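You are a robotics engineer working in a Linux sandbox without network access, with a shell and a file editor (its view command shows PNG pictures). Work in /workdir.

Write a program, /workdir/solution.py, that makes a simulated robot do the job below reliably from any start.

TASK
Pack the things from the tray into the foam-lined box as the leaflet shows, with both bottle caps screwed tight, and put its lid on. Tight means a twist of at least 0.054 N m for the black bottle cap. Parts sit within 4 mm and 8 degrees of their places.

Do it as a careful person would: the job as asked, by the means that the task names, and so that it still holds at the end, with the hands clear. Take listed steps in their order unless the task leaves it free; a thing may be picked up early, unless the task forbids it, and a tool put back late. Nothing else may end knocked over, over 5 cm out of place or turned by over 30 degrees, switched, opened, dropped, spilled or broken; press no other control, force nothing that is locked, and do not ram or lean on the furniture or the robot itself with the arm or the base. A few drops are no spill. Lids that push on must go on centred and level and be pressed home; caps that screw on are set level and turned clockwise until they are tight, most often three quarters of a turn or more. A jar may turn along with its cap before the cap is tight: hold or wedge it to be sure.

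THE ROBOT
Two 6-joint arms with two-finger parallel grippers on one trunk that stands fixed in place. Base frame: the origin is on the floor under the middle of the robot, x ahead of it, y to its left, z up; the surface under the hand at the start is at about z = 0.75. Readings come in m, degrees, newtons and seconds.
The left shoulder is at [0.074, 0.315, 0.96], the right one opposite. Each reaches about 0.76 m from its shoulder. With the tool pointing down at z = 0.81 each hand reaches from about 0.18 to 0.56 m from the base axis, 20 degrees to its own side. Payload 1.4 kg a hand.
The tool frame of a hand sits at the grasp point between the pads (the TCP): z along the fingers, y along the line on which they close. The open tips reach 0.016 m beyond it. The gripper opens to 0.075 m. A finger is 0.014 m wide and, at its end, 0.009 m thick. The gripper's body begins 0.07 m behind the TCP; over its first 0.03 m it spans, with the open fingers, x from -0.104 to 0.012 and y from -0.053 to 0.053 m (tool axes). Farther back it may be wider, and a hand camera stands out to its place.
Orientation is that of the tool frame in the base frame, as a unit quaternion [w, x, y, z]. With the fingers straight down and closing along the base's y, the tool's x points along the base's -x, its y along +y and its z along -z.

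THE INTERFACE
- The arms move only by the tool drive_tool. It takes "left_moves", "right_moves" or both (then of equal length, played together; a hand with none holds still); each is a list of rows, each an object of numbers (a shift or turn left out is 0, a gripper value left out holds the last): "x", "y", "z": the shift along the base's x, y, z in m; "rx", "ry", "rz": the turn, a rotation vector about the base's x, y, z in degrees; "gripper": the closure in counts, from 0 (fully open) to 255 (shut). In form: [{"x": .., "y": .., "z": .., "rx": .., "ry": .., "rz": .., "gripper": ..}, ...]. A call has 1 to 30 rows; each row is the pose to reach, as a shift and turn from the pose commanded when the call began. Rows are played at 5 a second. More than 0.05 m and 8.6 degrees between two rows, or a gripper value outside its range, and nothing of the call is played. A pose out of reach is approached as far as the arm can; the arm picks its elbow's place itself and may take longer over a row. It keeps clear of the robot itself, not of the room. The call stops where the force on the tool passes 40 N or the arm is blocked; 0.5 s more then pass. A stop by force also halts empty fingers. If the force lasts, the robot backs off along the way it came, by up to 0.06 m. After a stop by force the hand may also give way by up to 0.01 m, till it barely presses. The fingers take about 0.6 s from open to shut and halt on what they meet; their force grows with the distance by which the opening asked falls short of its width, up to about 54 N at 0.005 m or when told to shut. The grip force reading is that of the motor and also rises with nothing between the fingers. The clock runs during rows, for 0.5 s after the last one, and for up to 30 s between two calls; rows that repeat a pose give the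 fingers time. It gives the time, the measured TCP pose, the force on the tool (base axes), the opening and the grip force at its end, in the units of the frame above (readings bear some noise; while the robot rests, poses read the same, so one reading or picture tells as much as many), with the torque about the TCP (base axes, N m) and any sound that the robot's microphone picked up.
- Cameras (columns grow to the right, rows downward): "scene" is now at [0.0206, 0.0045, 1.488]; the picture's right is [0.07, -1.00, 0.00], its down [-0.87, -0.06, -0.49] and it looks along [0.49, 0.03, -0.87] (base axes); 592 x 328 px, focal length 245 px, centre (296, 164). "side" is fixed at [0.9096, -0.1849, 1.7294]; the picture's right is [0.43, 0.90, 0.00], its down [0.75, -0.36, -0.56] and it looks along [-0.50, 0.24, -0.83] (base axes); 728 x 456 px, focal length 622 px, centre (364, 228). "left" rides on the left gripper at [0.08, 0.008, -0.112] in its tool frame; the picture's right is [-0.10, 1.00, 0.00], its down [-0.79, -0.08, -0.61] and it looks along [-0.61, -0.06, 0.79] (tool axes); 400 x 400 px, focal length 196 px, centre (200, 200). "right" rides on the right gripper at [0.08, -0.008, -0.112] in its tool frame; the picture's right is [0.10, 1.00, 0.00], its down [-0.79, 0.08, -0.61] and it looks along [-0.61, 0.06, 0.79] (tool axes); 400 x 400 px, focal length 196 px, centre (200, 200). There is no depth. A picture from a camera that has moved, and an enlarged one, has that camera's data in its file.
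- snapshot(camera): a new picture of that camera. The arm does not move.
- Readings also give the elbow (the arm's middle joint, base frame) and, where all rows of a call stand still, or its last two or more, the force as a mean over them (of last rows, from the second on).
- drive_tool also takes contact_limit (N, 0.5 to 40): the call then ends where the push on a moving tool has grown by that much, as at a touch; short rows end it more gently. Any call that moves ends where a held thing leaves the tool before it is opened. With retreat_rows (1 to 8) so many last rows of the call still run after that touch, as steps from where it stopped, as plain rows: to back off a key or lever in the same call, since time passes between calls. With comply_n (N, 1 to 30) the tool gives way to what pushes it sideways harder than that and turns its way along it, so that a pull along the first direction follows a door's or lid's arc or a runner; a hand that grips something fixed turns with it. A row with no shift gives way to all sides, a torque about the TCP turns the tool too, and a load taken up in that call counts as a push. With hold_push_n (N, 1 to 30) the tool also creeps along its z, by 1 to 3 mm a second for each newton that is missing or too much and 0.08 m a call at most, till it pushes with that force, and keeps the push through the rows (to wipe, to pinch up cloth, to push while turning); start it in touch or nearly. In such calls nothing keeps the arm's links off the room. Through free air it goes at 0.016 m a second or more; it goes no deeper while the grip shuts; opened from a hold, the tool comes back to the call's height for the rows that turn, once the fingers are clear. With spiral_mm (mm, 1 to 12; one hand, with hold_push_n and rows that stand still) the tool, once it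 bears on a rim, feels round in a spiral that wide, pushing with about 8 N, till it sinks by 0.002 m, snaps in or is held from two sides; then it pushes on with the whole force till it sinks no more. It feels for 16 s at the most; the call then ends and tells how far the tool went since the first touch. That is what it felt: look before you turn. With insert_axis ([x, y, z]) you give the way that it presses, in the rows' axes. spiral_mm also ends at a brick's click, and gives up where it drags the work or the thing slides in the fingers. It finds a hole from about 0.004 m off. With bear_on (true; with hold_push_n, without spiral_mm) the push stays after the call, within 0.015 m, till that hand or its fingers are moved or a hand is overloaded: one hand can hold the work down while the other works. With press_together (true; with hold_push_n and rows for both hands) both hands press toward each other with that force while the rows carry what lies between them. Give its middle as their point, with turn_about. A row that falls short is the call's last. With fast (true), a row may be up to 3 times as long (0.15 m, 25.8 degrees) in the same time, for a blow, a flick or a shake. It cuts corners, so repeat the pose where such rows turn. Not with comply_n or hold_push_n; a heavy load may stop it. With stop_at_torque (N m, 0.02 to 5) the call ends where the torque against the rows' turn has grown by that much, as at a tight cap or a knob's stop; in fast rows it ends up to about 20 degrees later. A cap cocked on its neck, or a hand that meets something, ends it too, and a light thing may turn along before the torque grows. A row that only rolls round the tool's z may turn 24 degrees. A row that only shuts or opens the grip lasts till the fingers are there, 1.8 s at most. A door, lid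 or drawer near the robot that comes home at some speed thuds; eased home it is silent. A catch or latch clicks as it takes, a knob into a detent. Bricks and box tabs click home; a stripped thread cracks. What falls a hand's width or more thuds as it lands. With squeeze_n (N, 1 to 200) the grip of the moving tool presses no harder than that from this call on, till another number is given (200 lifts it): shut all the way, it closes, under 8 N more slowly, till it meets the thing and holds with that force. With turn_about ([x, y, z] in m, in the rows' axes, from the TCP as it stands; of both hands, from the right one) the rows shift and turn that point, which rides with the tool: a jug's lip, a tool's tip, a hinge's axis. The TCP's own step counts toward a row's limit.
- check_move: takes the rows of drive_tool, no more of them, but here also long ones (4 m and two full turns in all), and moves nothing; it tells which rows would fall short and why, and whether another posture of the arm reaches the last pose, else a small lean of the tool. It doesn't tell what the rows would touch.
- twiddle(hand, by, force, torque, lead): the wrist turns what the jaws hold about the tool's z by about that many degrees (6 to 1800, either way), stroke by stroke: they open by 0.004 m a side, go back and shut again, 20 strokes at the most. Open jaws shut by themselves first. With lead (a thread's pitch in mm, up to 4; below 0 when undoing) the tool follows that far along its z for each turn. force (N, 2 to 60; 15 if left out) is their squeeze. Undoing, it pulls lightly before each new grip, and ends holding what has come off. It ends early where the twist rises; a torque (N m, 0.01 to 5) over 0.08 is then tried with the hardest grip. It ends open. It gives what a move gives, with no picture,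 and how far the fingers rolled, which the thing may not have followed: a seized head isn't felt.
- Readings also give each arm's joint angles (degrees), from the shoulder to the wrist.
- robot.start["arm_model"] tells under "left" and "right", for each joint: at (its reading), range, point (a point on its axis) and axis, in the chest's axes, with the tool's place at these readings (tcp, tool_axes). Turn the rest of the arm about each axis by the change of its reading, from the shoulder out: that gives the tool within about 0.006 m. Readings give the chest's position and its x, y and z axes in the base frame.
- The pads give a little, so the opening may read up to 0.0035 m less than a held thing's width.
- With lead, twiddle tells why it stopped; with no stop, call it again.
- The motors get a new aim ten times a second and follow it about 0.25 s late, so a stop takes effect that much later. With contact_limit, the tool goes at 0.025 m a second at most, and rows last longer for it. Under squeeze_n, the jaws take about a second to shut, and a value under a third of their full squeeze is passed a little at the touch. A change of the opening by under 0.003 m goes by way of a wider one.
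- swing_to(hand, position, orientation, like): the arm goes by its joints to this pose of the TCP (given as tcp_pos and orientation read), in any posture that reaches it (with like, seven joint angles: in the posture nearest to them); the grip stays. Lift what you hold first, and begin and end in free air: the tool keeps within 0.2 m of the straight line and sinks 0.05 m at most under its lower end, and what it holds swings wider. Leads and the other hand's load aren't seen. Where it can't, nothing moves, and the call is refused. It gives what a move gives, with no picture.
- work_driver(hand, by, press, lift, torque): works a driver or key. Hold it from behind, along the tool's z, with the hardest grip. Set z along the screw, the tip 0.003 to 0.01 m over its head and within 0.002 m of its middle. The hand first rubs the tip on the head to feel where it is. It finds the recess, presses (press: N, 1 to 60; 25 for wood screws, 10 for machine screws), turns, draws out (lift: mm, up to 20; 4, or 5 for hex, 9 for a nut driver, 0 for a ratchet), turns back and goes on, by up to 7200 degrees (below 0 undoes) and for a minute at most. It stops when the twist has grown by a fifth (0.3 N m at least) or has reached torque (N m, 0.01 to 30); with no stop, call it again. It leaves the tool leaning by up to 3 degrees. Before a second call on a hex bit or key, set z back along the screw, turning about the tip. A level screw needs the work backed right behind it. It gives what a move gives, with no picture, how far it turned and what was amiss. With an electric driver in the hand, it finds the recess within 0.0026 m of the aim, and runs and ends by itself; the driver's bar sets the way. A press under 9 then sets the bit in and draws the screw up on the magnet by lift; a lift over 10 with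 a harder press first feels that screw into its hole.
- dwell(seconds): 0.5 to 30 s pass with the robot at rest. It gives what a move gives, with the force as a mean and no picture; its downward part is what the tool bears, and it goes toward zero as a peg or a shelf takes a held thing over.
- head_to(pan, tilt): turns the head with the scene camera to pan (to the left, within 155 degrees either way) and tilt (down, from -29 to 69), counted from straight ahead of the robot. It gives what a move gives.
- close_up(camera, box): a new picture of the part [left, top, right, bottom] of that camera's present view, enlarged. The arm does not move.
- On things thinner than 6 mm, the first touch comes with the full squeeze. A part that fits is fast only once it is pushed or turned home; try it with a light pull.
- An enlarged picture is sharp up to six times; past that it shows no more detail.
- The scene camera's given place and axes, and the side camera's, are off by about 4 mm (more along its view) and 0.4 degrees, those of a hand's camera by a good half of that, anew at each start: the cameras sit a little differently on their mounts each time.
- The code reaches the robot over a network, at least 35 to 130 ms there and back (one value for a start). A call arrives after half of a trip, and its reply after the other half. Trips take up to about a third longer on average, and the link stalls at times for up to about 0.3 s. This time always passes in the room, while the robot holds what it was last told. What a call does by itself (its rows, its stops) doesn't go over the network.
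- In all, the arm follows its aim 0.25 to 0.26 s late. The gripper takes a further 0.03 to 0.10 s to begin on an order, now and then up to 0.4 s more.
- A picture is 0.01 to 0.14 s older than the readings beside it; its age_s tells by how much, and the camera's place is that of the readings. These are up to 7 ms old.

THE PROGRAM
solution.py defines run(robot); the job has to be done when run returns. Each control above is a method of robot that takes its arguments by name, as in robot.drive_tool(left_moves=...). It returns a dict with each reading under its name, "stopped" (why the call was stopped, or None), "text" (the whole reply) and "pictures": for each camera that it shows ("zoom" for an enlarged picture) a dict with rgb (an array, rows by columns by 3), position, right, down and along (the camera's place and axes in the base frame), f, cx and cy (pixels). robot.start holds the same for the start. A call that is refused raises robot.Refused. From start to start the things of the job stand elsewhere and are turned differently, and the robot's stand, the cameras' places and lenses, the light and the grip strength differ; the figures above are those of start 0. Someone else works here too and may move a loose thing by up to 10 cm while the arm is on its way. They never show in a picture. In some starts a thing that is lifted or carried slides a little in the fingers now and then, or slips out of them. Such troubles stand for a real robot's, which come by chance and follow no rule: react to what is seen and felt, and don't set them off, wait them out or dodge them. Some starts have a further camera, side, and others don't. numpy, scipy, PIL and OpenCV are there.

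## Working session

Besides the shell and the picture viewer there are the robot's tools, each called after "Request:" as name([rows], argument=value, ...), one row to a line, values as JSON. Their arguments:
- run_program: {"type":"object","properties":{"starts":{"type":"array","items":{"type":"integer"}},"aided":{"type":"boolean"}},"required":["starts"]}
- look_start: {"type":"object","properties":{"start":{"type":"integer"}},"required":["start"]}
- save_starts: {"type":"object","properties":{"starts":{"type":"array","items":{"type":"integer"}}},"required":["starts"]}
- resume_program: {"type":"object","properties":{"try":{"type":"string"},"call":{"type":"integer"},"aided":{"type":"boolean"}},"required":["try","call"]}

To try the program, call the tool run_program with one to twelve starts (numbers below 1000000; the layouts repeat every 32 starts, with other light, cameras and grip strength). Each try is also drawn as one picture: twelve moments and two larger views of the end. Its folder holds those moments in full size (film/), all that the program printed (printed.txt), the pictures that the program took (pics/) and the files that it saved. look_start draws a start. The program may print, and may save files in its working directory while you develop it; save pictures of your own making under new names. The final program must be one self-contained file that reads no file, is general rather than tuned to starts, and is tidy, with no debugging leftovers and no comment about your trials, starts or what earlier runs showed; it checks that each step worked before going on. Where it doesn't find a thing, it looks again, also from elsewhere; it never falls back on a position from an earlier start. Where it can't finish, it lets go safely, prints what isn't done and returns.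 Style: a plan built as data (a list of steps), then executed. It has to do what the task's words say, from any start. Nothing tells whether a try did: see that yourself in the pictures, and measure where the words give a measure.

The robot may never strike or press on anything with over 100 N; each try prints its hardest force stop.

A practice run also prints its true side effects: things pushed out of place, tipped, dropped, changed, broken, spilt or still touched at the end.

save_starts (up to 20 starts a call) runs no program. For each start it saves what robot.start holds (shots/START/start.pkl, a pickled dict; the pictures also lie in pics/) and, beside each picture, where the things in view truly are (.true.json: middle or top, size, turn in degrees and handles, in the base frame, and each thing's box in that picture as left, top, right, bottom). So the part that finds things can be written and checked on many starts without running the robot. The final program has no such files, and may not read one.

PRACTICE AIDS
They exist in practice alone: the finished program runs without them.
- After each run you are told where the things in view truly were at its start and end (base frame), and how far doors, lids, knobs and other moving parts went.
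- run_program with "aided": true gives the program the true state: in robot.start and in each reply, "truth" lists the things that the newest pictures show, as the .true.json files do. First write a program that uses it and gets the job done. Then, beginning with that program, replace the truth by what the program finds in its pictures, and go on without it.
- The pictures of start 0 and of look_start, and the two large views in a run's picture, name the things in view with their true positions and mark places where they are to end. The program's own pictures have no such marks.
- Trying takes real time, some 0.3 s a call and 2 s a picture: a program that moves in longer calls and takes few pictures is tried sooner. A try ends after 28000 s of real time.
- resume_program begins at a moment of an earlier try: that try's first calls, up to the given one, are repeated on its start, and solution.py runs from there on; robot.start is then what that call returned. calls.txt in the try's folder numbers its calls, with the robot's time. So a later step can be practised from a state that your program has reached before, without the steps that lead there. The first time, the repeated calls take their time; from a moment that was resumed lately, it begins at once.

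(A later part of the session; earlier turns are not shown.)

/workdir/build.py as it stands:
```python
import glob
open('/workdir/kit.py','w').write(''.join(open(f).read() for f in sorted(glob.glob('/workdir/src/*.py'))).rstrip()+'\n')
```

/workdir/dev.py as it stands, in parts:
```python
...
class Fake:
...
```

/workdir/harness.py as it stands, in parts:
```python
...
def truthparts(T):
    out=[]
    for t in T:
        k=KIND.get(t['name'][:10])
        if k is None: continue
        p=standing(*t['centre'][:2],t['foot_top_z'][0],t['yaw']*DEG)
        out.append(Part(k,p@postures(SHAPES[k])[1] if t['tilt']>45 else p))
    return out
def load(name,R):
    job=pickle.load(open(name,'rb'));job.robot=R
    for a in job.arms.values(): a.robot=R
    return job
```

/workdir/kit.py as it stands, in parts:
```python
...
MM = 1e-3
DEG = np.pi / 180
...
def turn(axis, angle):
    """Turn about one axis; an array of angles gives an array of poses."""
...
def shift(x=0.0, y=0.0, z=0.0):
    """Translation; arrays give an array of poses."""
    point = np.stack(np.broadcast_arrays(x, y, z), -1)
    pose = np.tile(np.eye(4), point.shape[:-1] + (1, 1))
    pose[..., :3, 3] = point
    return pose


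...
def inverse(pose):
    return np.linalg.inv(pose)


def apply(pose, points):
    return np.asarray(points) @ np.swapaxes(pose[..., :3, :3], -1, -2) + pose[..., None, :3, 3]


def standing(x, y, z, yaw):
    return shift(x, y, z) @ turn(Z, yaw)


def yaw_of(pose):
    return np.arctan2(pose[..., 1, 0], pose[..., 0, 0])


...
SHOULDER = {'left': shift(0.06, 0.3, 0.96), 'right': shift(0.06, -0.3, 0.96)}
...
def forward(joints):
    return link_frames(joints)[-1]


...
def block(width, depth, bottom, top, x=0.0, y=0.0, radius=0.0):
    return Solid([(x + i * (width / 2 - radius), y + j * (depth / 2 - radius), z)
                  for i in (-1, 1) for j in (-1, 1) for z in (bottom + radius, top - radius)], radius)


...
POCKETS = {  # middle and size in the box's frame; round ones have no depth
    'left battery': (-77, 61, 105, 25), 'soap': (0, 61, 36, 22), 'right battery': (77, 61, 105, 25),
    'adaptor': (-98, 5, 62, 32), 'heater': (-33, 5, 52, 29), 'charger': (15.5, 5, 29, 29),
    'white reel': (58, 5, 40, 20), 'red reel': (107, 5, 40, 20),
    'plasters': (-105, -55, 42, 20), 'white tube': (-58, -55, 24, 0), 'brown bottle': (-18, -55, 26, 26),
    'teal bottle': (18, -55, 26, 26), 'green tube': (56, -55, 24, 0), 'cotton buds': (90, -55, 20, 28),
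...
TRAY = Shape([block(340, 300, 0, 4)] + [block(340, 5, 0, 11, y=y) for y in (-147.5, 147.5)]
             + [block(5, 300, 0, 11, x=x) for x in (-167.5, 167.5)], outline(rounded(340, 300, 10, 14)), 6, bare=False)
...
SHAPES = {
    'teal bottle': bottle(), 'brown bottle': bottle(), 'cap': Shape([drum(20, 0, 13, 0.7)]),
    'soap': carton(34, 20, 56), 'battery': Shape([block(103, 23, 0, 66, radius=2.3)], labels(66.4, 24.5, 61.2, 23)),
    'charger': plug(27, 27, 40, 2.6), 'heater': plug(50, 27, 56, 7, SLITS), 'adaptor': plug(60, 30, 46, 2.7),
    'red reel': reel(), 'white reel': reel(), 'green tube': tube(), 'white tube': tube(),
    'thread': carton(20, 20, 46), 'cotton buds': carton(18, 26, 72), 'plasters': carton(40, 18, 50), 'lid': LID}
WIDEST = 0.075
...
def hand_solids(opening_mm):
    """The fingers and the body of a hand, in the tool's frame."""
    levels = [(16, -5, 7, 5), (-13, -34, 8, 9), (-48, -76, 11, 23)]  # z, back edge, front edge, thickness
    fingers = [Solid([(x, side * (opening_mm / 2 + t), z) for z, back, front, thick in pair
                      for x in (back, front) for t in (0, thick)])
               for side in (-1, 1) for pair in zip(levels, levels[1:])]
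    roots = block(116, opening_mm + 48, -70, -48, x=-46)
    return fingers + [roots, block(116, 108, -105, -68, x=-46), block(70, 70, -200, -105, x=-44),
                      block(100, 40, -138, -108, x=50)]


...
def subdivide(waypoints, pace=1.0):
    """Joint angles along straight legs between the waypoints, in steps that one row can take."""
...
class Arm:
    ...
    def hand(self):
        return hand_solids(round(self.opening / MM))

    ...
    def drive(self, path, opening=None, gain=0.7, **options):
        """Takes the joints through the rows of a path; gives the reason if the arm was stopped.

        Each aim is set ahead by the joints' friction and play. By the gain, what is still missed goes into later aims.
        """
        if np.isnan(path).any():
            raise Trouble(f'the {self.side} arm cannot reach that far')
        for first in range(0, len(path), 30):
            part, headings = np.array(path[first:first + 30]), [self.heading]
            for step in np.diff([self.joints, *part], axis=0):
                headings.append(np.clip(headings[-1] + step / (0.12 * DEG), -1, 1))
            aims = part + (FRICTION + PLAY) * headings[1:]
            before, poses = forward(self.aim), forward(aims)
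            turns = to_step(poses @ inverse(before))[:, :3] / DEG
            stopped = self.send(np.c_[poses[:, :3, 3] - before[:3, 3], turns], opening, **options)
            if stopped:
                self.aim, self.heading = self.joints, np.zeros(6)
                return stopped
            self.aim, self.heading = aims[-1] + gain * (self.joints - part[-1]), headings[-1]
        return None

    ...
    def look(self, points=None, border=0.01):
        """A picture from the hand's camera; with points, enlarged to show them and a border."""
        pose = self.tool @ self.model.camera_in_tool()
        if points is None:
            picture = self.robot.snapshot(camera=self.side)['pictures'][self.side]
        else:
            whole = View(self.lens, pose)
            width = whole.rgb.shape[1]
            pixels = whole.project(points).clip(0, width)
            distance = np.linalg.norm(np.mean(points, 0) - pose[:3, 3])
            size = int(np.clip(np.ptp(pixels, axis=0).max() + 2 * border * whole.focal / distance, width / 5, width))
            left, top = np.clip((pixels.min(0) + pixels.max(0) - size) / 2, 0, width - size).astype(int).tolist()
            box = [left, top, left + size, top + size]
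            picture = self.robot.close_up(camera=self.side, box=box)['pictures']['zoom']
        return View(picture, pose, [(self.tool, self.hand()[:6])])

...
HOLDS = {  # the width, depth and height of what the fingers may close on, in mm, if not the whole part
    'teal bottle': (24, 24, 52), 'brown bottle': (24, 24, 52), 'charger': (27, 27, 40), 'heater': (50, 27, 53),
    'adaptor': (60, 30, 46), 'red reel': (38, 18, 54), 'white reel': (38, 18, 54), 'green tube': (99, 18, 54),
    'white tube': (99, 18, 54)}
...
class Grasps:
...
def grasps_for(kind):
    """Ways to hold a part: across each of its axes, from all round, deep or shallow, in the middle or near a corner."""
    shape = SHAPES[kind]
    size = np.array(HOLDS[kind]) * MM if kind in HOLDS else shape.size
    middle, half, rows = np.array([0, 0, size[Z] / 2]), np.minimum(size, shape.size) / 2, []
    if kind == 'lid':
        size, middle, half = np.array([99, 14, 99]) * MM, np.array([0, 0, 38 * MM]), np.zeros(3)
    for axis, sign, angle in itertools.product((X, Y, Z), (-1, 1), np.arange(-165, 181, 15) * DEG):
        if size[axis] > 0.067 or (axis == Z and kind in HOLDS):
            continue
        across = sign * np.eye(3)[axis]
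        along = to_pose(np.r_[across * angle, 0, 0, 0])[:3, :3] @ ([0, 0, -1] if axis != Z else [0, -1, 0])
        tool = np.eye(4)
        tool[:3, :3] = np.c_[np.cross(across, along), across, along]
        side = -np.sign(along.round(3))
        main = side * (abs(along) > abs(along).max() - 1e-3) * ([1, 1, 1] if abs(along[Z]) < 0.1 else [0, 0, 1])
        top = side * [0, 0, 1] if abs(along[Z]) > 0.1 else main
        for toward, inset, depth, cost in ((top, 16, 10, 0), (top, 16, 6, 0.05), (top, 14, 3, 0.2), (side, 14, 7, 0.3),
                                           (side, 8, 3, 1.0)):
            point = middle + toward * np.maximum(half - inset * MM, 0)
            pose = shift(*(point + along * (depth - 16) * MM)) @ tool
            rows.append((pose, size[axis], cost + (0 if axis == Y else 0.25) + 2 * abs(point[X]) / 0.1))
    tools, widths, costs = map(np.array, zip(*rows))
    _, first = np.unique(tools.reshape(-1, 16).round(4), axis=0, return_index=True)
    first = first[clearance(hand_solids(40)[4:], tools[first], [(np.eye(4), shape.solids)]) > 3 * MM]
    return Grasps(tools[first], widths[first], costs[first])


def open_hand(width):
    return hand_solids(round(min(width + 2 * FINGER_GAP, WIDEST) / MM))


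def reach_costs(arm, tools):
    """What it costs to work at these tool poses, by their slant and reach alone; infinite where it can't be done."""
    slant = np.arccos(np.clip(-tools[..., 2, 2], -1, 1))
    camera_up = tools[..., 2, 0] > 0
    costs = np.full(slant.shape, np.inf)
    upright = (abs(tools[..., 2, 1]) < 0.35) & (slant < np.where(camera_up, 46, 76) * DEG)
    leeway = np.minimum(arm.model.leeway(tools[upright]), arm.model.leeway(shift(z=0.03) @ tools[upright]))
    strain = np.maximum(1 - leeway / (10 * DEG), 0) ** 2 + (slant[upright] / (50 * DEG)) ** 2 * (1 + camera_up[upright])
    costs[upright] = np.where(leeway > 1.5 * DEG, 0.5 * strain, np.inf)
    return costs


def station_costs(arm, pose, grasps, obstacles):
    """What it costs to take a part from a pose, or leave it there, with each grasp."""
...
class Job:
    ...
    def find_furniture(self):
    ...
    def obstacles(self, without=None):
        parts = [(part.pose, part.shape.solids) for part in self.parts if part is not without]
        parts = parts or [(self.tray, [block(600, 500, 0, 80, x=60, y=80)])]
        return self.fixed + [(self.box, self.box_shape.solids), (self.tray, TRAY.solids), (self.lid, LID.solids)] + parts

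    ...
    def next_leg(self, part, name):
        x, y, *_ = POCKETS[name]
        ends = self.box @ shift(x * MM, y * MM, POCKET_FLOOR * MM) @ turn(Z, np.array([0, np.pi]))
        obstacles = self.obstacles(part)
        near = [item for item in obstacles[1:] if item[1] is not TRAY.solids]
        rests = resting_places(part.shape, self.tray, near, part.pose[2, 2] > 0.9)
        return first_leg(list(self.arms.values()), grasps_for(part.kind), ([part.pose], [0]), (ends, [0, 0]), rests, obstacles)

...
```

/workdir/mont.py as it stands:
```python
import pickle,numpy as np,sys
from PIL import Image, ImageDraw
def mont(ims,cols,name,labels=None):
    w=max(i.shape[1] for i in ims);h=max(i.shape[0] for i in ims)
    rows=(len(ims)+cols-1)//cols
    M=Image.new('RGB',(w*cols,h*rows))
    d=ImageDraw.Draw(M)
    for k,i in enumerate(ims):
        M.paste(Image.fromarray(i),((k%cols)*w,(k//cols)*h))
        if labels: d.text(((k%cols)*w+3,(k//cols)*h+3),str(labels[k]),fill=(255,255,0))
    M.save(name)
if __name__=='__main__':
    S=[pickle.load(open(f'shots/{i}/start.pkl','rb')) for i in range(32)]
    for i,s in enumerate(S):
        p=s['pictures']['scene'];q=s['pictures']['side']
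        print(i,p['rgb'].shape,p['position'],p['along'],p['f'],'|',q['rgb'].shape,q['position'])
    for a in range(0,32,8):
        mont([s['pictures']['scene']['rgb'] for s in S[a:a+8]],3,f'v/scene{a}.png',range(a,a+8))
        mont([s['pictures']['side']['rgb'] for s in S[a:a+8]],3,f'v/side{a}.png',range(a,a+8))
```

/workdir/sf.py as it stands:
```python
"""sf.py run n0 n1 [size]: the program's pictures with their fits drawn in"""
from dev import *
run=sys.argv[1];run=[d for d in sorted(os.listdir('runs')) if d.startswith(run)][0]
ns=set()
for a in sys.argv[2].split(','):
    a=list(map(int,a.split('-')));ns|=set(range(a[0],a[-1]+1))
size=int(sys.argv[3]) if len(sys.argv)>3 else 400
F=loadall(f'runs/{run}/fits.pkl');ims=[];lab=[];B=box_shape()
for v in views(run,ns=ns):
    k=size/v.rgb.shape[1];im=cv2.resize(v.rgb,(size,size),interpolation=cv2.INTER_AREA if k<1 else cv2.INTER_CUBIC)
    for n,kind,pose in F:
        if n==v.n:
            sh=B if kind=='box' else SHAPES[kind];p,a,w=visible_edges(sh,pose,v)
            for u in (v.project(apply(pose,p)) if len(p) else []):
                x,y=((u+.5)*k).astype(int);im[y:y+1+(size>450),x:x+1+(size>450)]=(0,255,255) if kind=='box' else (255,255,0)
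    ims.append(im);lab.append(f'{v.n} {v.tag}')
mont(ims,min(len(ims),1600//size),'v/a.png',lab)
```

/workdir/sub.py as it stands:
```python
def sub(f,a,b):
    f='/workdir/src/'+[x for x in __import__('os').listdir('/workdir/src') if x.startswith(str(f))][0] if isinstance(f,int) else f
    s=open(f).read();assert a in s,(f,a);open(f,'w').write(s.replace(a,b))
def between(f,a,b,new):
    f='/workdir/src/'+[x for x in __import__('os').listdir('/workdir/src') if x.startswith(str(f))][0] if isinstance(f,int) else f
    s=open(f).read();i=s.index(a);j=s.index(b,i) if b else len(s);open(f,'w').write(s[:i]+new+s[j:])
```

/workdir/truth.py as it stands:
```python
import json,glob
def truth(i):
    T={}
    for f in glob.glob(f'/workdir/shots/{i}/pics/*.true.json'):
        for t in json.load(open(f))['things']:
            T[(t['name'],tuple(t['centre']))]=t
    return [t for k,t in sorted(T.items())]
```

Request:
run_program(starts=[17], aided=true)

```text
start 17: the program crashed; ended at 254 s after 245 calls; force stops 0; side effects: none; picture: runs/014_start17/film.png
truly, at the start (base frame, m): foam-lined travel box middle [0.351, -0.06, 0.795], turned -89.0 degrees; brown bath oil bottle middle [0.377, 0.274, 0.785], turned 164.0 degrees; teal mouthwash bottle middle [0.444, 0.368, 0.785], turned 69.0 degrees; blue travel battery middle [0.523, 0.335, 0.787], turned -90.0 degrees; blue travel battery middle [0.523, 0.195, 0.787], turned -90.0 degrees; pink soap carton middle [0.316, 0.348, 0.782], turned 95.0 degrees; black travel adaptor middle [0.51, 0.481, 0.781], turned -1.0 degrees; white mat heater middle [0.615, 0.265, 0.786], turned -170.0 degrees; orange cube charger middle [0.395, 0.23, 0.782], turned -90.0 degrees; white cable reel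 middle [0.595, 0.147, 0.78], turned -174.0 degrees; red cable reel middle [0.31, 0.282, 0.784], turned 107.0 degrees; white shower gel tube middle [0.472, 0.275, 0.792], turned 176.0 degrees; green hand cream tube middle [0.357, 0.355, 0.792], turned 107.0 degrees; yellow plaster carton middle [0.465, 0.171, 0.779], turned -147.0 degrees; purple cotton bud carton middle [0.286, 0.171, 0.79], turned -4.0 degrees; beige thread carton middle [0.275, 0.355, 0.777], turned 95.0 degrees
truly, at the end (base frame, m): foam-lined travel box middle [0.351, -0.104, 0.795], turned -87.0 degrees; brown bath oil bottle middle [0.377, 0.274, 0.785], turned 164.0 degrees; teal mouthwash bottle middle [0.444, 0.368, 0.785], turned 69.0 degrees; blue travel battery middle [0.523, 0.335, 0.787], turned -90.0 degrees; blue travel battery middle [0.523, 0.195, 0.787], turned -90.0 degrees; pink soap carton middle [0.316, 0.348, 0.782], turned 95.0 degrees; black travel adaptor middle [0.51, 0.481, 0.781], turned -1.0 degrees; white mat heater middle [0.615, 0.265, 0.786], turned -170.0 degrees; orange cube charger middle [0.395, 0.23, 0.782], turned -90.0 degrees; white cable reel middle [0.595, 0.147, 0.78], turned -174.0 degrees; red cable reel middle [0.31, 0.282, 0.784], turned 107.0 degrees; white shower gel tube middle [0.472, 0.275, 0.792], turned 176.0 degrees; green hand cream tube middle [0.357, 0.355, 0.792], turned 107.0 degrees; yellow plaster carton middle [0.465, 0.171, 0.779], turned -147.0 degrees; purple cotton bud carton middle [0.286, 0.171, 0.79], turned -4.0 degrees; beige thread carton middle [0.275, 0.355, 0.777], turned 95.0 degrees
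Traceback (most recent call last):
  File "solution.py", line 26, in run
    for z,d0,d1 in ((-.052,.112,.066),(-.064,.112,.07)): probe('back',0,z,d0,d1,1)
                                                         ~~~~~^^^^^^^^^^^^^^^^^^^^
  File "solution.py", line 19, in probe
    A.drive([A.model.joints(at(d,z))],gain=0);p=(inverse(edge)@A.tool)[:3,3]
    ~~~~~~~^^^^^^^^^^^^^^^^^^^^^^^^^^^^^^^^^^
  File "/workdir/kit.py", line 761, in drive
    stopped = self.send(np.c_[poses[:, :3, 3] - before[:3, 3], turns], opening, **options)
  File "/workdir/kit.py", line 743, in send
    reply = self.robot.drive_tool(**{self.side + '_moves': rows}, **options)
  File "/workdir/harness.py", line 17, in call
    r=getattr(s._r,name)(**k);s.n+=1;s.t=r.get('t',s.t);s.last=r
Refused: row 1 steps farther than a row can; nothing moved
```

```bash
cd /workdir; cat runs/014_start17/log.txt; python -c "
from dev import *
D=pickle.load(open('runs/014_start17/D.pkl','rb'))
for k,g in itertools.groupby(D,lambda r:r[:2]):
    g=list(g);print(k,g[0][5],'z %.1f'%(g[-1][4]*1e3));print('   ',' '.join('%.0f:%.1f|%.0f'%(r[2]*1e3,r[3]*1e3,np.linalg.norm(r[6])) for r in g[-16:]))
"
```

```text
[22 37s 11c] cal right [0.4 0.7 0.7 0.6 0.5 0.7 0.4 0.4 0.7 1.1]
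[45 62s 11c] 0.934871847527675 [0.3 -0.6 0.4 | 0.0 0.1 -0.0]
[66 85s 11c] 0.9341075231717961 [2.9 -0.2 -0.2 | 0.0 0.0 0.2]
[91 110s 11c] 0.9368569355996111 [8.1 -0.2 -0.1 | -0.1 0.0 0.4]
[117 138s 11c] 0.9338955868057132 [6.3 -0.2 -0.2 | -0.0 -0.0 0.3]
[146 167s 12c] 0.9346301238491582 [17.9 0.2 0.5 | 0.1 0.0 0.5]
[165 184s 12c] 0.9318245631355719 [0.3 -0.6 -0.0 | 0.0 -0.0 0.0]
[184 201s 12c] 0.9280557865046565 [3.6 0.0 -0.6 | -0.0 -0.1 -0.1]
[210 223s 12c] 0.9290588087273074 [0.1 0.3 0.2 | 0.0 0.1 0.1]
[234 244s 12c] 0.9291164252005386 [4.7 0.2 -0.0 | -0.0 -0.1 0.1]
('back', 0.01) 0.0201 z 10.5
    12:12.7|1 11:10.2|1 10:9.6|1 8:8.3|2 7:6.8|1 5:6.3|3 4:5.5|2
('back', -0.003) 0.0201 z -2.5
    34:35.7|1 33:34.0|1 31:32.5|3 30:31.6|1 28:31.3|2 27:30.1|1 25:29.3|2 24:28.4|3 22:27.7|2
('back', -0.0118) 0.0201 z -10.5
    36:38.1|1 35:35.0|1 33:33.0|1 32:31.8|1 30:31.4|1 29:31.0|1 27:30.6|2 26:29.7|1 24:28.4|2 23:26.7|2 21:25.6|2 20:23.7|2 18:22.6|2
('back', -0.022) 0.0201 z -21.2
    54:54.9|2 53:52.9|1 52:51.5|1 50:50.4|2 48:49.6|2 47:49.6|1 45:48.7|2 44:46.9|1 42:46.1|1 41:44.5|2 39:44.2|2
('back', -0.038) 0.0201 z -37.7
    79:79.7|1 78:78.8|1 76:78.7|1 74:77.6|1 73:76.0|2 72:73.8|2 70:72.1|2 68:71.7|2 67:70.2|2 65:68.6|2 64:67.1|2 62:65.9|2 61:64.4|2 59:63.6|1 58:61.2|2 56:59.9|3
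('side', -0.003) 0.0201 z -3.2
    26:26.0|0 24:24.6|1 22:22.9|3 21:21.1|1 19:20.2|1 18:19.1|2 16:18.9|2 15:18.3|2
('side', -0.0118) 0.02 z -12.0
    30:31.3|1 29:29.6|2 27:28.2|2 26:26.6|2 24:25.5|1 23:25.4|3 21:24.6|2 20:22.6|1 18:21.8|2
('side', -0.022) 0.0199 z -21.2
    34:35.4|2 33:33.5|2 31:32.4|1 30:30.9|1 28:29.2|2 27:27.8|2 25:27.3|2 24:26.9|2 22:26.4|3
('side', -0.038) 0.0201 z -37.7
    38:37.7|2 37:36.3|1 36:35.2|2 34:34.7|1 32:33.3|1 31:32.8|2 29:32.5|2 28:30.9|2 26:28.8|2
```

```bash
cd /workdir; python - <<'E'
from sub import *
between(30,'    levels = [','    return fingers + [roots','''    steps = [(16.3, 4.7, -7, 9), (4.7, -10.5, -31.5, 11), (-10.5, -33, -50, 18.5), (-33, -48, -79, 23)]
    fingers = [block(8 - back, thick, upper, lower, (8 + back) / 2, side * (opening_mm + thick) / 2)
               for lower, upper, back, thick in steps for side in (-1, 1)]
    roots = block(116, opening_mm + 48, -70, -48, x=-46)
''')
sub(55,"self.hand()[:6]","self.hand()[:10]")
sub('dev.py',"[:6])])","[:10])])")
sub(60,"hand_solids(40)[4:]","hand_solids(40)[8:]")
sub(55,"""            before, poses = forward(self.aim), forward(aims)
""","""            before, poses = forward(self.aim), forward(subdivide([self.aim, *aims], 1.13))
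""")
sub(55,"for first in range(0, len(path), 30):\n            part, headings = np.array(path[first:first + 30]), [self.heading]","for first in range(0, len(path), 26):\n            part, headings = np.array(path[first:first + 26]), [self.heading]")
E
python build.py; cat > t17.py <<'E'
from dev import *
from harness import truthparts
ORDER=[['teal bottle','brown bottle'],['soap','left battery','right battery'],['charger','adaptor','heater'],['red reel','white reel'],['green tube','white tube'],['thread','plasters','cotton buds']]
def mkjob(i):
    s=pickle.load(open(f'shots/{i}/start.pkl','rb'));job=Job(Fake(s));job.find_furniture();T=truth(i);b=[t for t in T if 'box' in t['name']][0]
    job.box=standing(*b['centre'][:2],.75,b['yaw']*DEG);job.parts=truthparts(T);return job
if __name__=='__main__':
  for i in map(int,sys.argv[1:]):
    job=mkjob(i);t0=time.process_time();o=[];arms=list(job.arms.values())
    for step in ORDER:
        for name in step:
            kind='battery' if 'battery' in name else name;ps=[p for p in job.parts if p.kind==kind and not p.pocket];txt=''
            if not ps: continue
            x,y,*_=POCKETS[name];goal=job.box@shift(x*MM,y*MM,.01)
            for tries in range(6):
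                legs=[(leg,p) for p in ps if (leg:=job.next_leg(p,name))]
                if not legs:
                    p=ps[0];g=grasps_for(kind);O=job.obstacles(p);c=lambda pose,O:''.join(' %d'%np.isfinite(station_costs(a,pose,g,O)).sum() for a in arms)
                    d=p.pose[:2,3]-SHOULDER['left'][:2,3]
                    txt+='!!(take%s/free%s/leave%s; d %.2f yaw %.0f)'%(c(p.pose,O),c(p.pose,job.fixed),c(goal,O),np.hypot(*d),((yaw_of(p.pose)-np.arctan2(d[1],d[0]))/DEG+90)%180-90);p.pose=goal;break
                leg,p=min(legs,key=lambda l:l[0].cost);ps=[p];p.pose=leg.end
                txt+=leg.arm.side[0].upper()+'%d'%np.round(np.arccos(np.clip(-(leg.start@leg.grasp)[2,2],-1,1))/DEG)
                if leg.final: break
            p.pocket=name
            if '!' in txt or len(txt)>6: o.append(name+':'+txt)
    print(i,'%.0fs'%(time.process_time()-t0),len(job.parts),(job.box[:2,3]*1e3).round(),' | '.join(o),flush=True)
E
(python t17.py $(seq 0 15) > o1.txt 2>&1 & python t17.py $(seq 16 31) > o2.txt 2>&1; wait); cat o1.txt o2.txt
```

```text
0 10s 15 [380.  36.] right battery:!!(take 2 0/free 20 0/leave 0 12; d 0.51 yaw -89) | thread:!!(take 100 0/free 100 0/leave 0 6; d 0.34 yaw -14)
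1 10s 15 [375. -53.] 
2 15s 15 [ 477. -111.] left battery:!!(take 0 0/free 0 0/leave 0 6; d 0.62 yaw 88) | right battery:!!(take 0 0/free 0 0/leave 0 12; d 0.61 yaw -89) | heater:!!(take 0 0/free 0 0/leave 17 34; d 0.72 yaw -40)
3 14s 15 [ 433. -152.] teal bottle:!!(take 0 0/free 20 0/leave 3 33; d 0.58 yaw -1) | left battery:!!(take 0 0/free 0 0/leave 0 16; d 0.57 yaw -83) | right battery:!!(take 0 0/free 0 0/leave 0 14; d 0.66 yaw -65)
4 7s 15 [ 404. -108.] left battery:!!(take 0 0/free 0 0/leave 0 16; d 0.56 yaw -88) | right battery:!!(take 0 0/free 0 0/leave 0 14; d 0.66 yaw -65)
5 9s 15 [ 493. -150.] left battery:!!(take 0 0/free 0 0/leave 0 6; d 0.64 yaw -72) | right battery:!!(take 0 0/free 0 0/leave 0 12; d 0.62 yaw -85) | heater:!!(take 0 0/free 0 0/leave 5 34; d 0.75 yaw -3) | white reel:!!(take 0 0/free 20 14/leave 0 36; d 0.60 yaw 7)
6 10s 15 [359. -34.] right battery:!!(take 0 0/free 9 0/leave 1 14; d 0.49 yaw -19) | white reel:!!(take 0 0/free 15 0/leave 28 25; d 0.64 yaw 55)
7 8s 15 [413. -60.] right battery:!!(take 0 0/free 0 0/leave 0 13; d 0.57 yaw -79) | heater:!!(take 0 0/free 15 0/leave 22 30; d 0.65 yaw -67)
8 8s 15 [384.  53.] right battery:!!(take 19 0/free 19 0/leave 0 12; d 0.58 yaw -19) | white reel:!!(take 0 0/free 0 0/leave 28 20; d 0.61 yaw -3) | thread:!!(take 100 0/free 100 0/leave 0 6; d 0.35 yaw 8)
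9 10s 15 [365. -93.] right battery:!!(take 30 0/free 31 0/leave 0 14; d 0.54 yaw -73)
10 7s 15 [ 373. -149.] 
11 12s 15 [ 439. -205.] left battery:!!(take 0 0/free 0 0/leave 0 16; d 0.60 yaw -70) | right battery:!!(take 0 0/free 0 0/leave 0 9; d 0.57 yaw -83) | heater:!!(take 0 0/free 6 0/leave 0 55; d 0.67 yaw -71)
12 8s 15 [318. -98.] 
13 8s 15 [389. -54.] right battery:!!(take 0 0/free 0 0/leave 0 14; d 0.62 yaw -74)
14 10s 15 [314. -59.] right battery:!!(take 0 0/free 0 0/leave 0 14; d 0.57 yaw -86)
15 9s 15 [362. -46.] right battery:!!(take 0 0/free 0 0/leave 0 14; d 0.61 yaw -67) | white tube:!!(take 0 0/free 0 0/leave 14 22; d 0.54 yaw 88)
16 14s 15 [416.  57.] left battery:!!(take 0 0/free 0 0/leave 9 0; d 0.56 yaw -89) | right battery:!!(take 0 0/free 0 0/leave 1 7; d 0.58 yaw 77) | thread:!!(take 28 0/free 100 20/leave 0 6; d 0.30 yaw -19)
17 11s 15 [351. -60.] 
18 9s 15 [386. -59.] right battery:!!(take 23 0/free 23 0/leave 0 14; d 0.53 yaw -9)
19 9s 15 [417. -65.] right battery:!!(take 0 0/free 0 0/leave 0 13; d 0.64 yaw -88) | white reel:!!(take 0 0/free 10 0/leave 21 39; d 0.65 yaw -69)
20 8s 15 [460.  -8.] left battery:!!(take 0 0/free 0 0/leave 6 0; d 0.62 yaw -85) | right battery:!!(take 0 0/free 0 0/leave 0 7; d 0.62 yaw 82) | white reel:!!(take 0 0/free 0 0/leave 20 23; d 0.70 yaw -65) | thread:!!(take 86 5/free 97 25/leave 0 6; d 0.41 yaw -74)
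21 7s 15 [337.  -1.] 
22 8s 15 [354.   8.] right battery:!!(take 56 0/free 56 0/leave 0 13; d 0.47 yaw 80)
23 9s 15 [359. -59.] 
24 6s 15 [452.  40.] left battery:!!(take 0 0/free 0 0/leave 9 0; d 0.58 yaw 77) | right battery:!!(take 0 0/free 0 0/leave 1 7; d 0.65 yaw 84) | thread:!!(take 82 0/free 90 0/leave 0 6; d 0.35 yaw -55)
25 8s 15 [380. -67.] right battery:!!(take 0 0/free 0 0/leave 0 14; d 0.57 yaw 84)
26 8s 15 [ 318. -116.] 
27 7s 15 [ 416. -107.] left battery:!!(take 23 0/free 24 0/leave 0 16; d 0.51 yaw 49) | right battery:!!(take 0 0/free 0 0/leave 0 14; d 0.58 yaw -75)
28 8s 15 [414.  50.] left battery:!!(take 0 0/free 0 0/leave 9 0; d 0.56 yaw -89) | right battery:!!(take 0 0/free 0 0/leave 0 7; d 0.58 yaw 77) | heater:!!(take 0 0/free 5 0/leave 39 10; d 0.66 yaw 50) | thread:!!(take 79 0/free 88 0/leave 0 6; d 0.44 yaw 2)
29 10s 15 [441. -84.] left battery:!!(take 0 0/free 0 0/leave 0 11; d 0.56 yaw 86) | right battery:!!(take 0 0/free 0 0/leave 0 1; d 0.65 yaw -70) | charger:!!(take 0 0/free 10 0/leave 5 15; d 0.60 yaw 1)
30 8s 15 [458. -47.] left battery:!!(take 0 0/free 0 0/leave 4 6; d 0.61 yaw 87) | right battery:!!(take 0 0/free 0 0/leave 0 12; d 0.70 yaw -56) | thread:!!(take 100 0/free 100 0/leave 0 6; d 0.39 yaw 79)
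31 8s 15 [ 370. -114.] 
```

```bash
cd /workdir; python - <<'E'
from sub import *
sub(60,"def open_hand(width):",'''@cache
def askew_grasps(kind):
    """Grasps for an upright part that is too far off for a square one: the fingers meet its faces at an angle."""
    square, shape = grasps_for(kind), SHAPES[kind]
    keep = (square.tools[:, 2, 2] < -0.4) & (abs(square.tools[:, 2, 1]) < 0.1) & (square.widths < 0.04)
    bases, rows = square.tools[keep], []
    size = np.minimum(np.array(HOLDS.get(kind, (999,) * 3)) * MM, shape.size)
    grid = np.meshgrid(*(np.linspace(-side / 2, side / 2, int(side / 0.004) + 2) for side in size))
    body = np.stack(grid, -1).reshape(-1, 3) + [0, 0, size[Z] / 2]
    for twist, tilt in itertools.product((-30, -15, 0, 15, 30), (-40, -30, -20, -10, 0, 10, 20, 30, 40)):
        angle = np.hypot(twist, tilt)
        if not 0 < angle < 43:
            continue
        level = shift(*bases[:, :3, 3].T) @ turn(Z, np.arctan2(-bases[:, 0, 1], bases[:, 1, 1]))
        tools = level @ turn(Z, twist * DEG) @ turn(X, tilt * DEG) @ inverse(level) @ bases
        tools = tools @ shift(z=square.widths[keep] / 2 * np.tan(abs(tilt) * DEG))
        x, y, z = np.moveaxis(apply(inverse(tools), body), -1, 0)
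        between = (x < 0.009) & (x > np.where(z > 0.005, -0.008, -0.05)) & (z < 0.017)
        low, high = np.where(between, y, 1).min(1), np.where(between, y, -1).max(1)
        good = (0.01 < high - low) & (high - low < WIDEST - 0.012)
        rows.append((tools[good] @ shift(y=(low + high)[good] / 2), np.ceil((high - low)[good] / 0.004 + 0.5) * 0.004,
                     square.costs[keep][good] + (angle / 25) ** 2))
    return Grasps(*map(np.concatenate, zip(*rows)))


def open_hand(width):''')
sub(60,"(abs(tools[..., 2, 1]) < 0.35)","(abs(tools[..., 2, 1]) < 0.72)")
E
python build.py; cat > t18.py <<'E'
from t17 import *
for i in map(int,sys.argv[1:]):
    job=mkjob(i);L=job.arms['left']
    for p in job.parts:
        d=p.pose[:2,3]-SHOULDER['left'][:2,3]
        if p.pose[2,2]>.9 and not np.isfinite(station_costs(L,p.pose,grasps_for(p.kind),job.fixed)).any():
            t0=time.process_time();g=askew_grasps(p.kind);o=''
            for O in (job.fixed+[(job.tray,TRAY.solids),(p.pose,p.shape.solids)],job.obstacles()):
                c=station_costs(L,p.pose,g,O)+g.costs;k=c.argmin();t=g.tools[k]
                o+=' | n %d cost %.1f slant %.0f tilt %.0f twist %.0f w %.0f at %s'%(np.isfinite(c).sum(),c[k],np.arccos(-t[2,2])/DEG,np.arcsin(t[2,1])/DEG,(np.arctan2(t[1,1],t[0,1])/DEG+45)%90-45,g.widths[k]*1e3,(t[:3,3]*1e3).round()) if np.isfinite(c).any() else ' | none'
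            print(i,p.kind,'%.2f'%np.hypot(*d),o,'%.1fs'%(time.process_time()-t0),len(g.costs))
E
python t18.py 2 3 4 5 8 11 15 20 24 29 30
```

```text
2 battery 0.62  | n 288 cost 1.7 slant 36 tilt -20 twist -15 w 44 at [ 1. -1. 51.] | n 42 cost 2.3 slant 41 tilt 30 twist 0 w 40 at [-3. -4. 55.] 1.0s 3180
2 battery 0.61  | n 439 cost 1.4 slant 36 tilt 20 twist 15 w 44 at [-1. -1. 51.] | n 86 cost 1.4 slant 36 tilt 20 twist 15 w 44 at [-1. -1. 51.] 0.5s 3180
2 heater 0.72  | n 49 cost 1.8 slant 61 tilt 10 twist 15 w 44 at [-9. -1. 44.] | none 0.4s 3532
3 battery 0.57  | n 697 cost 0.7 slant 31 tilt 10 twist 0 w 32 at [-2. -1. 53.] | n 439 cost 0.7 slant 31 tilt 10 twist 0 w 32 at [-2. -1. 53.] 0.7s 3180
3 battery 0.66  | n 196 cost 1.6 slant 61 tilt 10 twist 15 w 40 at [-10.   1.  58.] | n 16 cost 2.2 slant 46 tilt 10 twist 30 w 56 at [-3.  1. 53.] 0.5s 3180
4 battery 0.56  | n 754 cost 0.7 slant 18 tilt 10 twist 0 w 32 at [-1. -1. 54.] | n 419 cost 0.7 slant 18 tilt 10 twist 0 w 32 at [-1. -1. 54.] 0.6s 3180
4 battery 0.66  | n 203 cost 1.6 slant 61 tilt 10 twist 15 w 40 at [-10.   1.  58.] | n 49 cost 1.6 slant 61 tilt 10 twist 15 w 40 at [-10.   1.  58.] 0.4s 3180
5 battery 0.64  | n 256 cost 1.6 slant 61 tilt 10 twist 15 w 40 at [-10.   1.  58.] | n 50 cost 1.7 slant 61 tilt 10 twist 15 w 40 at [-10.   1.  58.] 0.4s 3180
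5 battery 0.62  | n 402 cost 1.4 slant 36 tilt 20 twist 15 w 44 at [-1. -1. 51.] | n 232 cost 1.4 slant 36 tilt 20 twist 15 w 44 at [-1. -1. 51.] 0.5s 3180
5 heater 0.75  | n 3 cost 4.5 slant 64 tilt 30 twist -15 w 44 at [22.  2. 47.] | none 0.0s 3532
8 white reel 0.61  | n 67 cost 1.6 slant 48 tilt -20 twist 0 w 32 at [-7.  2. 46.] | n 18 cost 1.6 slant 48 tilt -20 twist 0 w 32 at [-7.  2. 46.] 0.9s 6700
11 battery 0.60  | n 479 cost 0.8 slant 31 tilt -10 twist 0 w 36 at [-2. -1. 53.] | n 191 cost 0.9 slant 46 tilt 10 twist 0 w 32 at [-3. -0. 53.] 0.6s 3180
11 battery 0.57  | n 697 cost 0.7 slant 31 tilt 10 twist 0 w 32 at [-2. -1. 53.] | n 476 cost 0.7 slant 31 tilt 10 twist 0 w 32 at [-2. -1. 53.] 0.7s 3180
15 battery 0.61  | n 402 cost 0.7 slant 31 tilt -10 twist 0 w 36 at [ 2.  1. 53.] | n 94 cost 0.8 slant 46 tilt 10 twist 0 w 32 at [ 3.  0. 53.] 0.6s 3180
15 white tube 0.54  | n 78 cost 1.7 slant 15 tilt 0 twist 30 w 36 at [ 1.  1. 44.] | n 41 cost 1.8 slant 30 tilt 0 twist 30 w 36 at [ 2.  1. 43.] 0.5s 3600
20 battery 0.62  | n 276 cost 1.4 slant 36 tilt 20 twist 15 w 44 at [-1. -1. 51.] | n 247 cost 1.4 slant 36 tilt 20 twist 15 w 44 at [-1. -1. 51.] 0.5s 3180
20 battery 0.62  | n 378 cost 1.3 slant 25 tilt 20 twist -15 w 52 at [ 2.  3. 56.] | n 368 cost 1.3 slant 25 tilt 20 twist -15 w 52 at [ 2.  3. 56.] 0.5s 3180
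20 white reel 0.70  | n 2 cost 3.3 slant 62 tilt 20 twist 15 w 32 at [-18.  -4.  49.] | none 0.2s 6700
24 battery 0.58  | n 605 cost 0.7 slant 18 tilt 10 twist 0 w 32 at [ 1. -1. 54.] | n 249 cost 0.7 slant 18 tilt 10 twist 0 w 32 at [ 1. -1. 54.] 0.6s 3180
24 battery 0.65  | n 124 cost 2.0 slant 30 tilt 30 twist -15 w 60 at [ 1.  2. 50.] | n 8 cost 2.4 slant 33 tilt 30 twist 0 w 40 at [-2. -4. 55.] 0.3s 3180
29 battery 0.56  | n 739 cost 0.6 slant 10 tilt 10 twist 0 w 32 at [ 0. -1. 54.] | n 168 cost 0.6 slant 10 tilt 10 twist 0 w 32 at [ 0. -1. 54.] 0.6s 3180
29 battery 0.65  | n 139 cost 1.6 slant 61 tilt 10 twist 15 w 40 at [10. -1. 58.] | n 72 cost 1.8 slant 61 tilt 10 twist 15 w 40 at [10. -1. 58.] 0.4s 3180
30 battery 0.61  | n 422 cost 1.4 slant 25 tilt 20 twist -15 w 52 at [ 2.  3. 56.] | n 105 cost 1.4 slant 25 tilt 20 twist -15 w 52 at [ 2.  3. 56.] 0.4s 3180
30 battery 0.70  | n 86 cost 2.2 slant 62 tilt 20 twist 15 w 44 at [ 7.  0. 56.] | n 3 cost 4.0 slant 52 tilt 30 twist 30 w 60 at [ 1.  1. 49.] 0.2s 3180
```

```bash
cd /workdir; python sf.py 012 47,51,67,71 800
```

```text
(no output)
```

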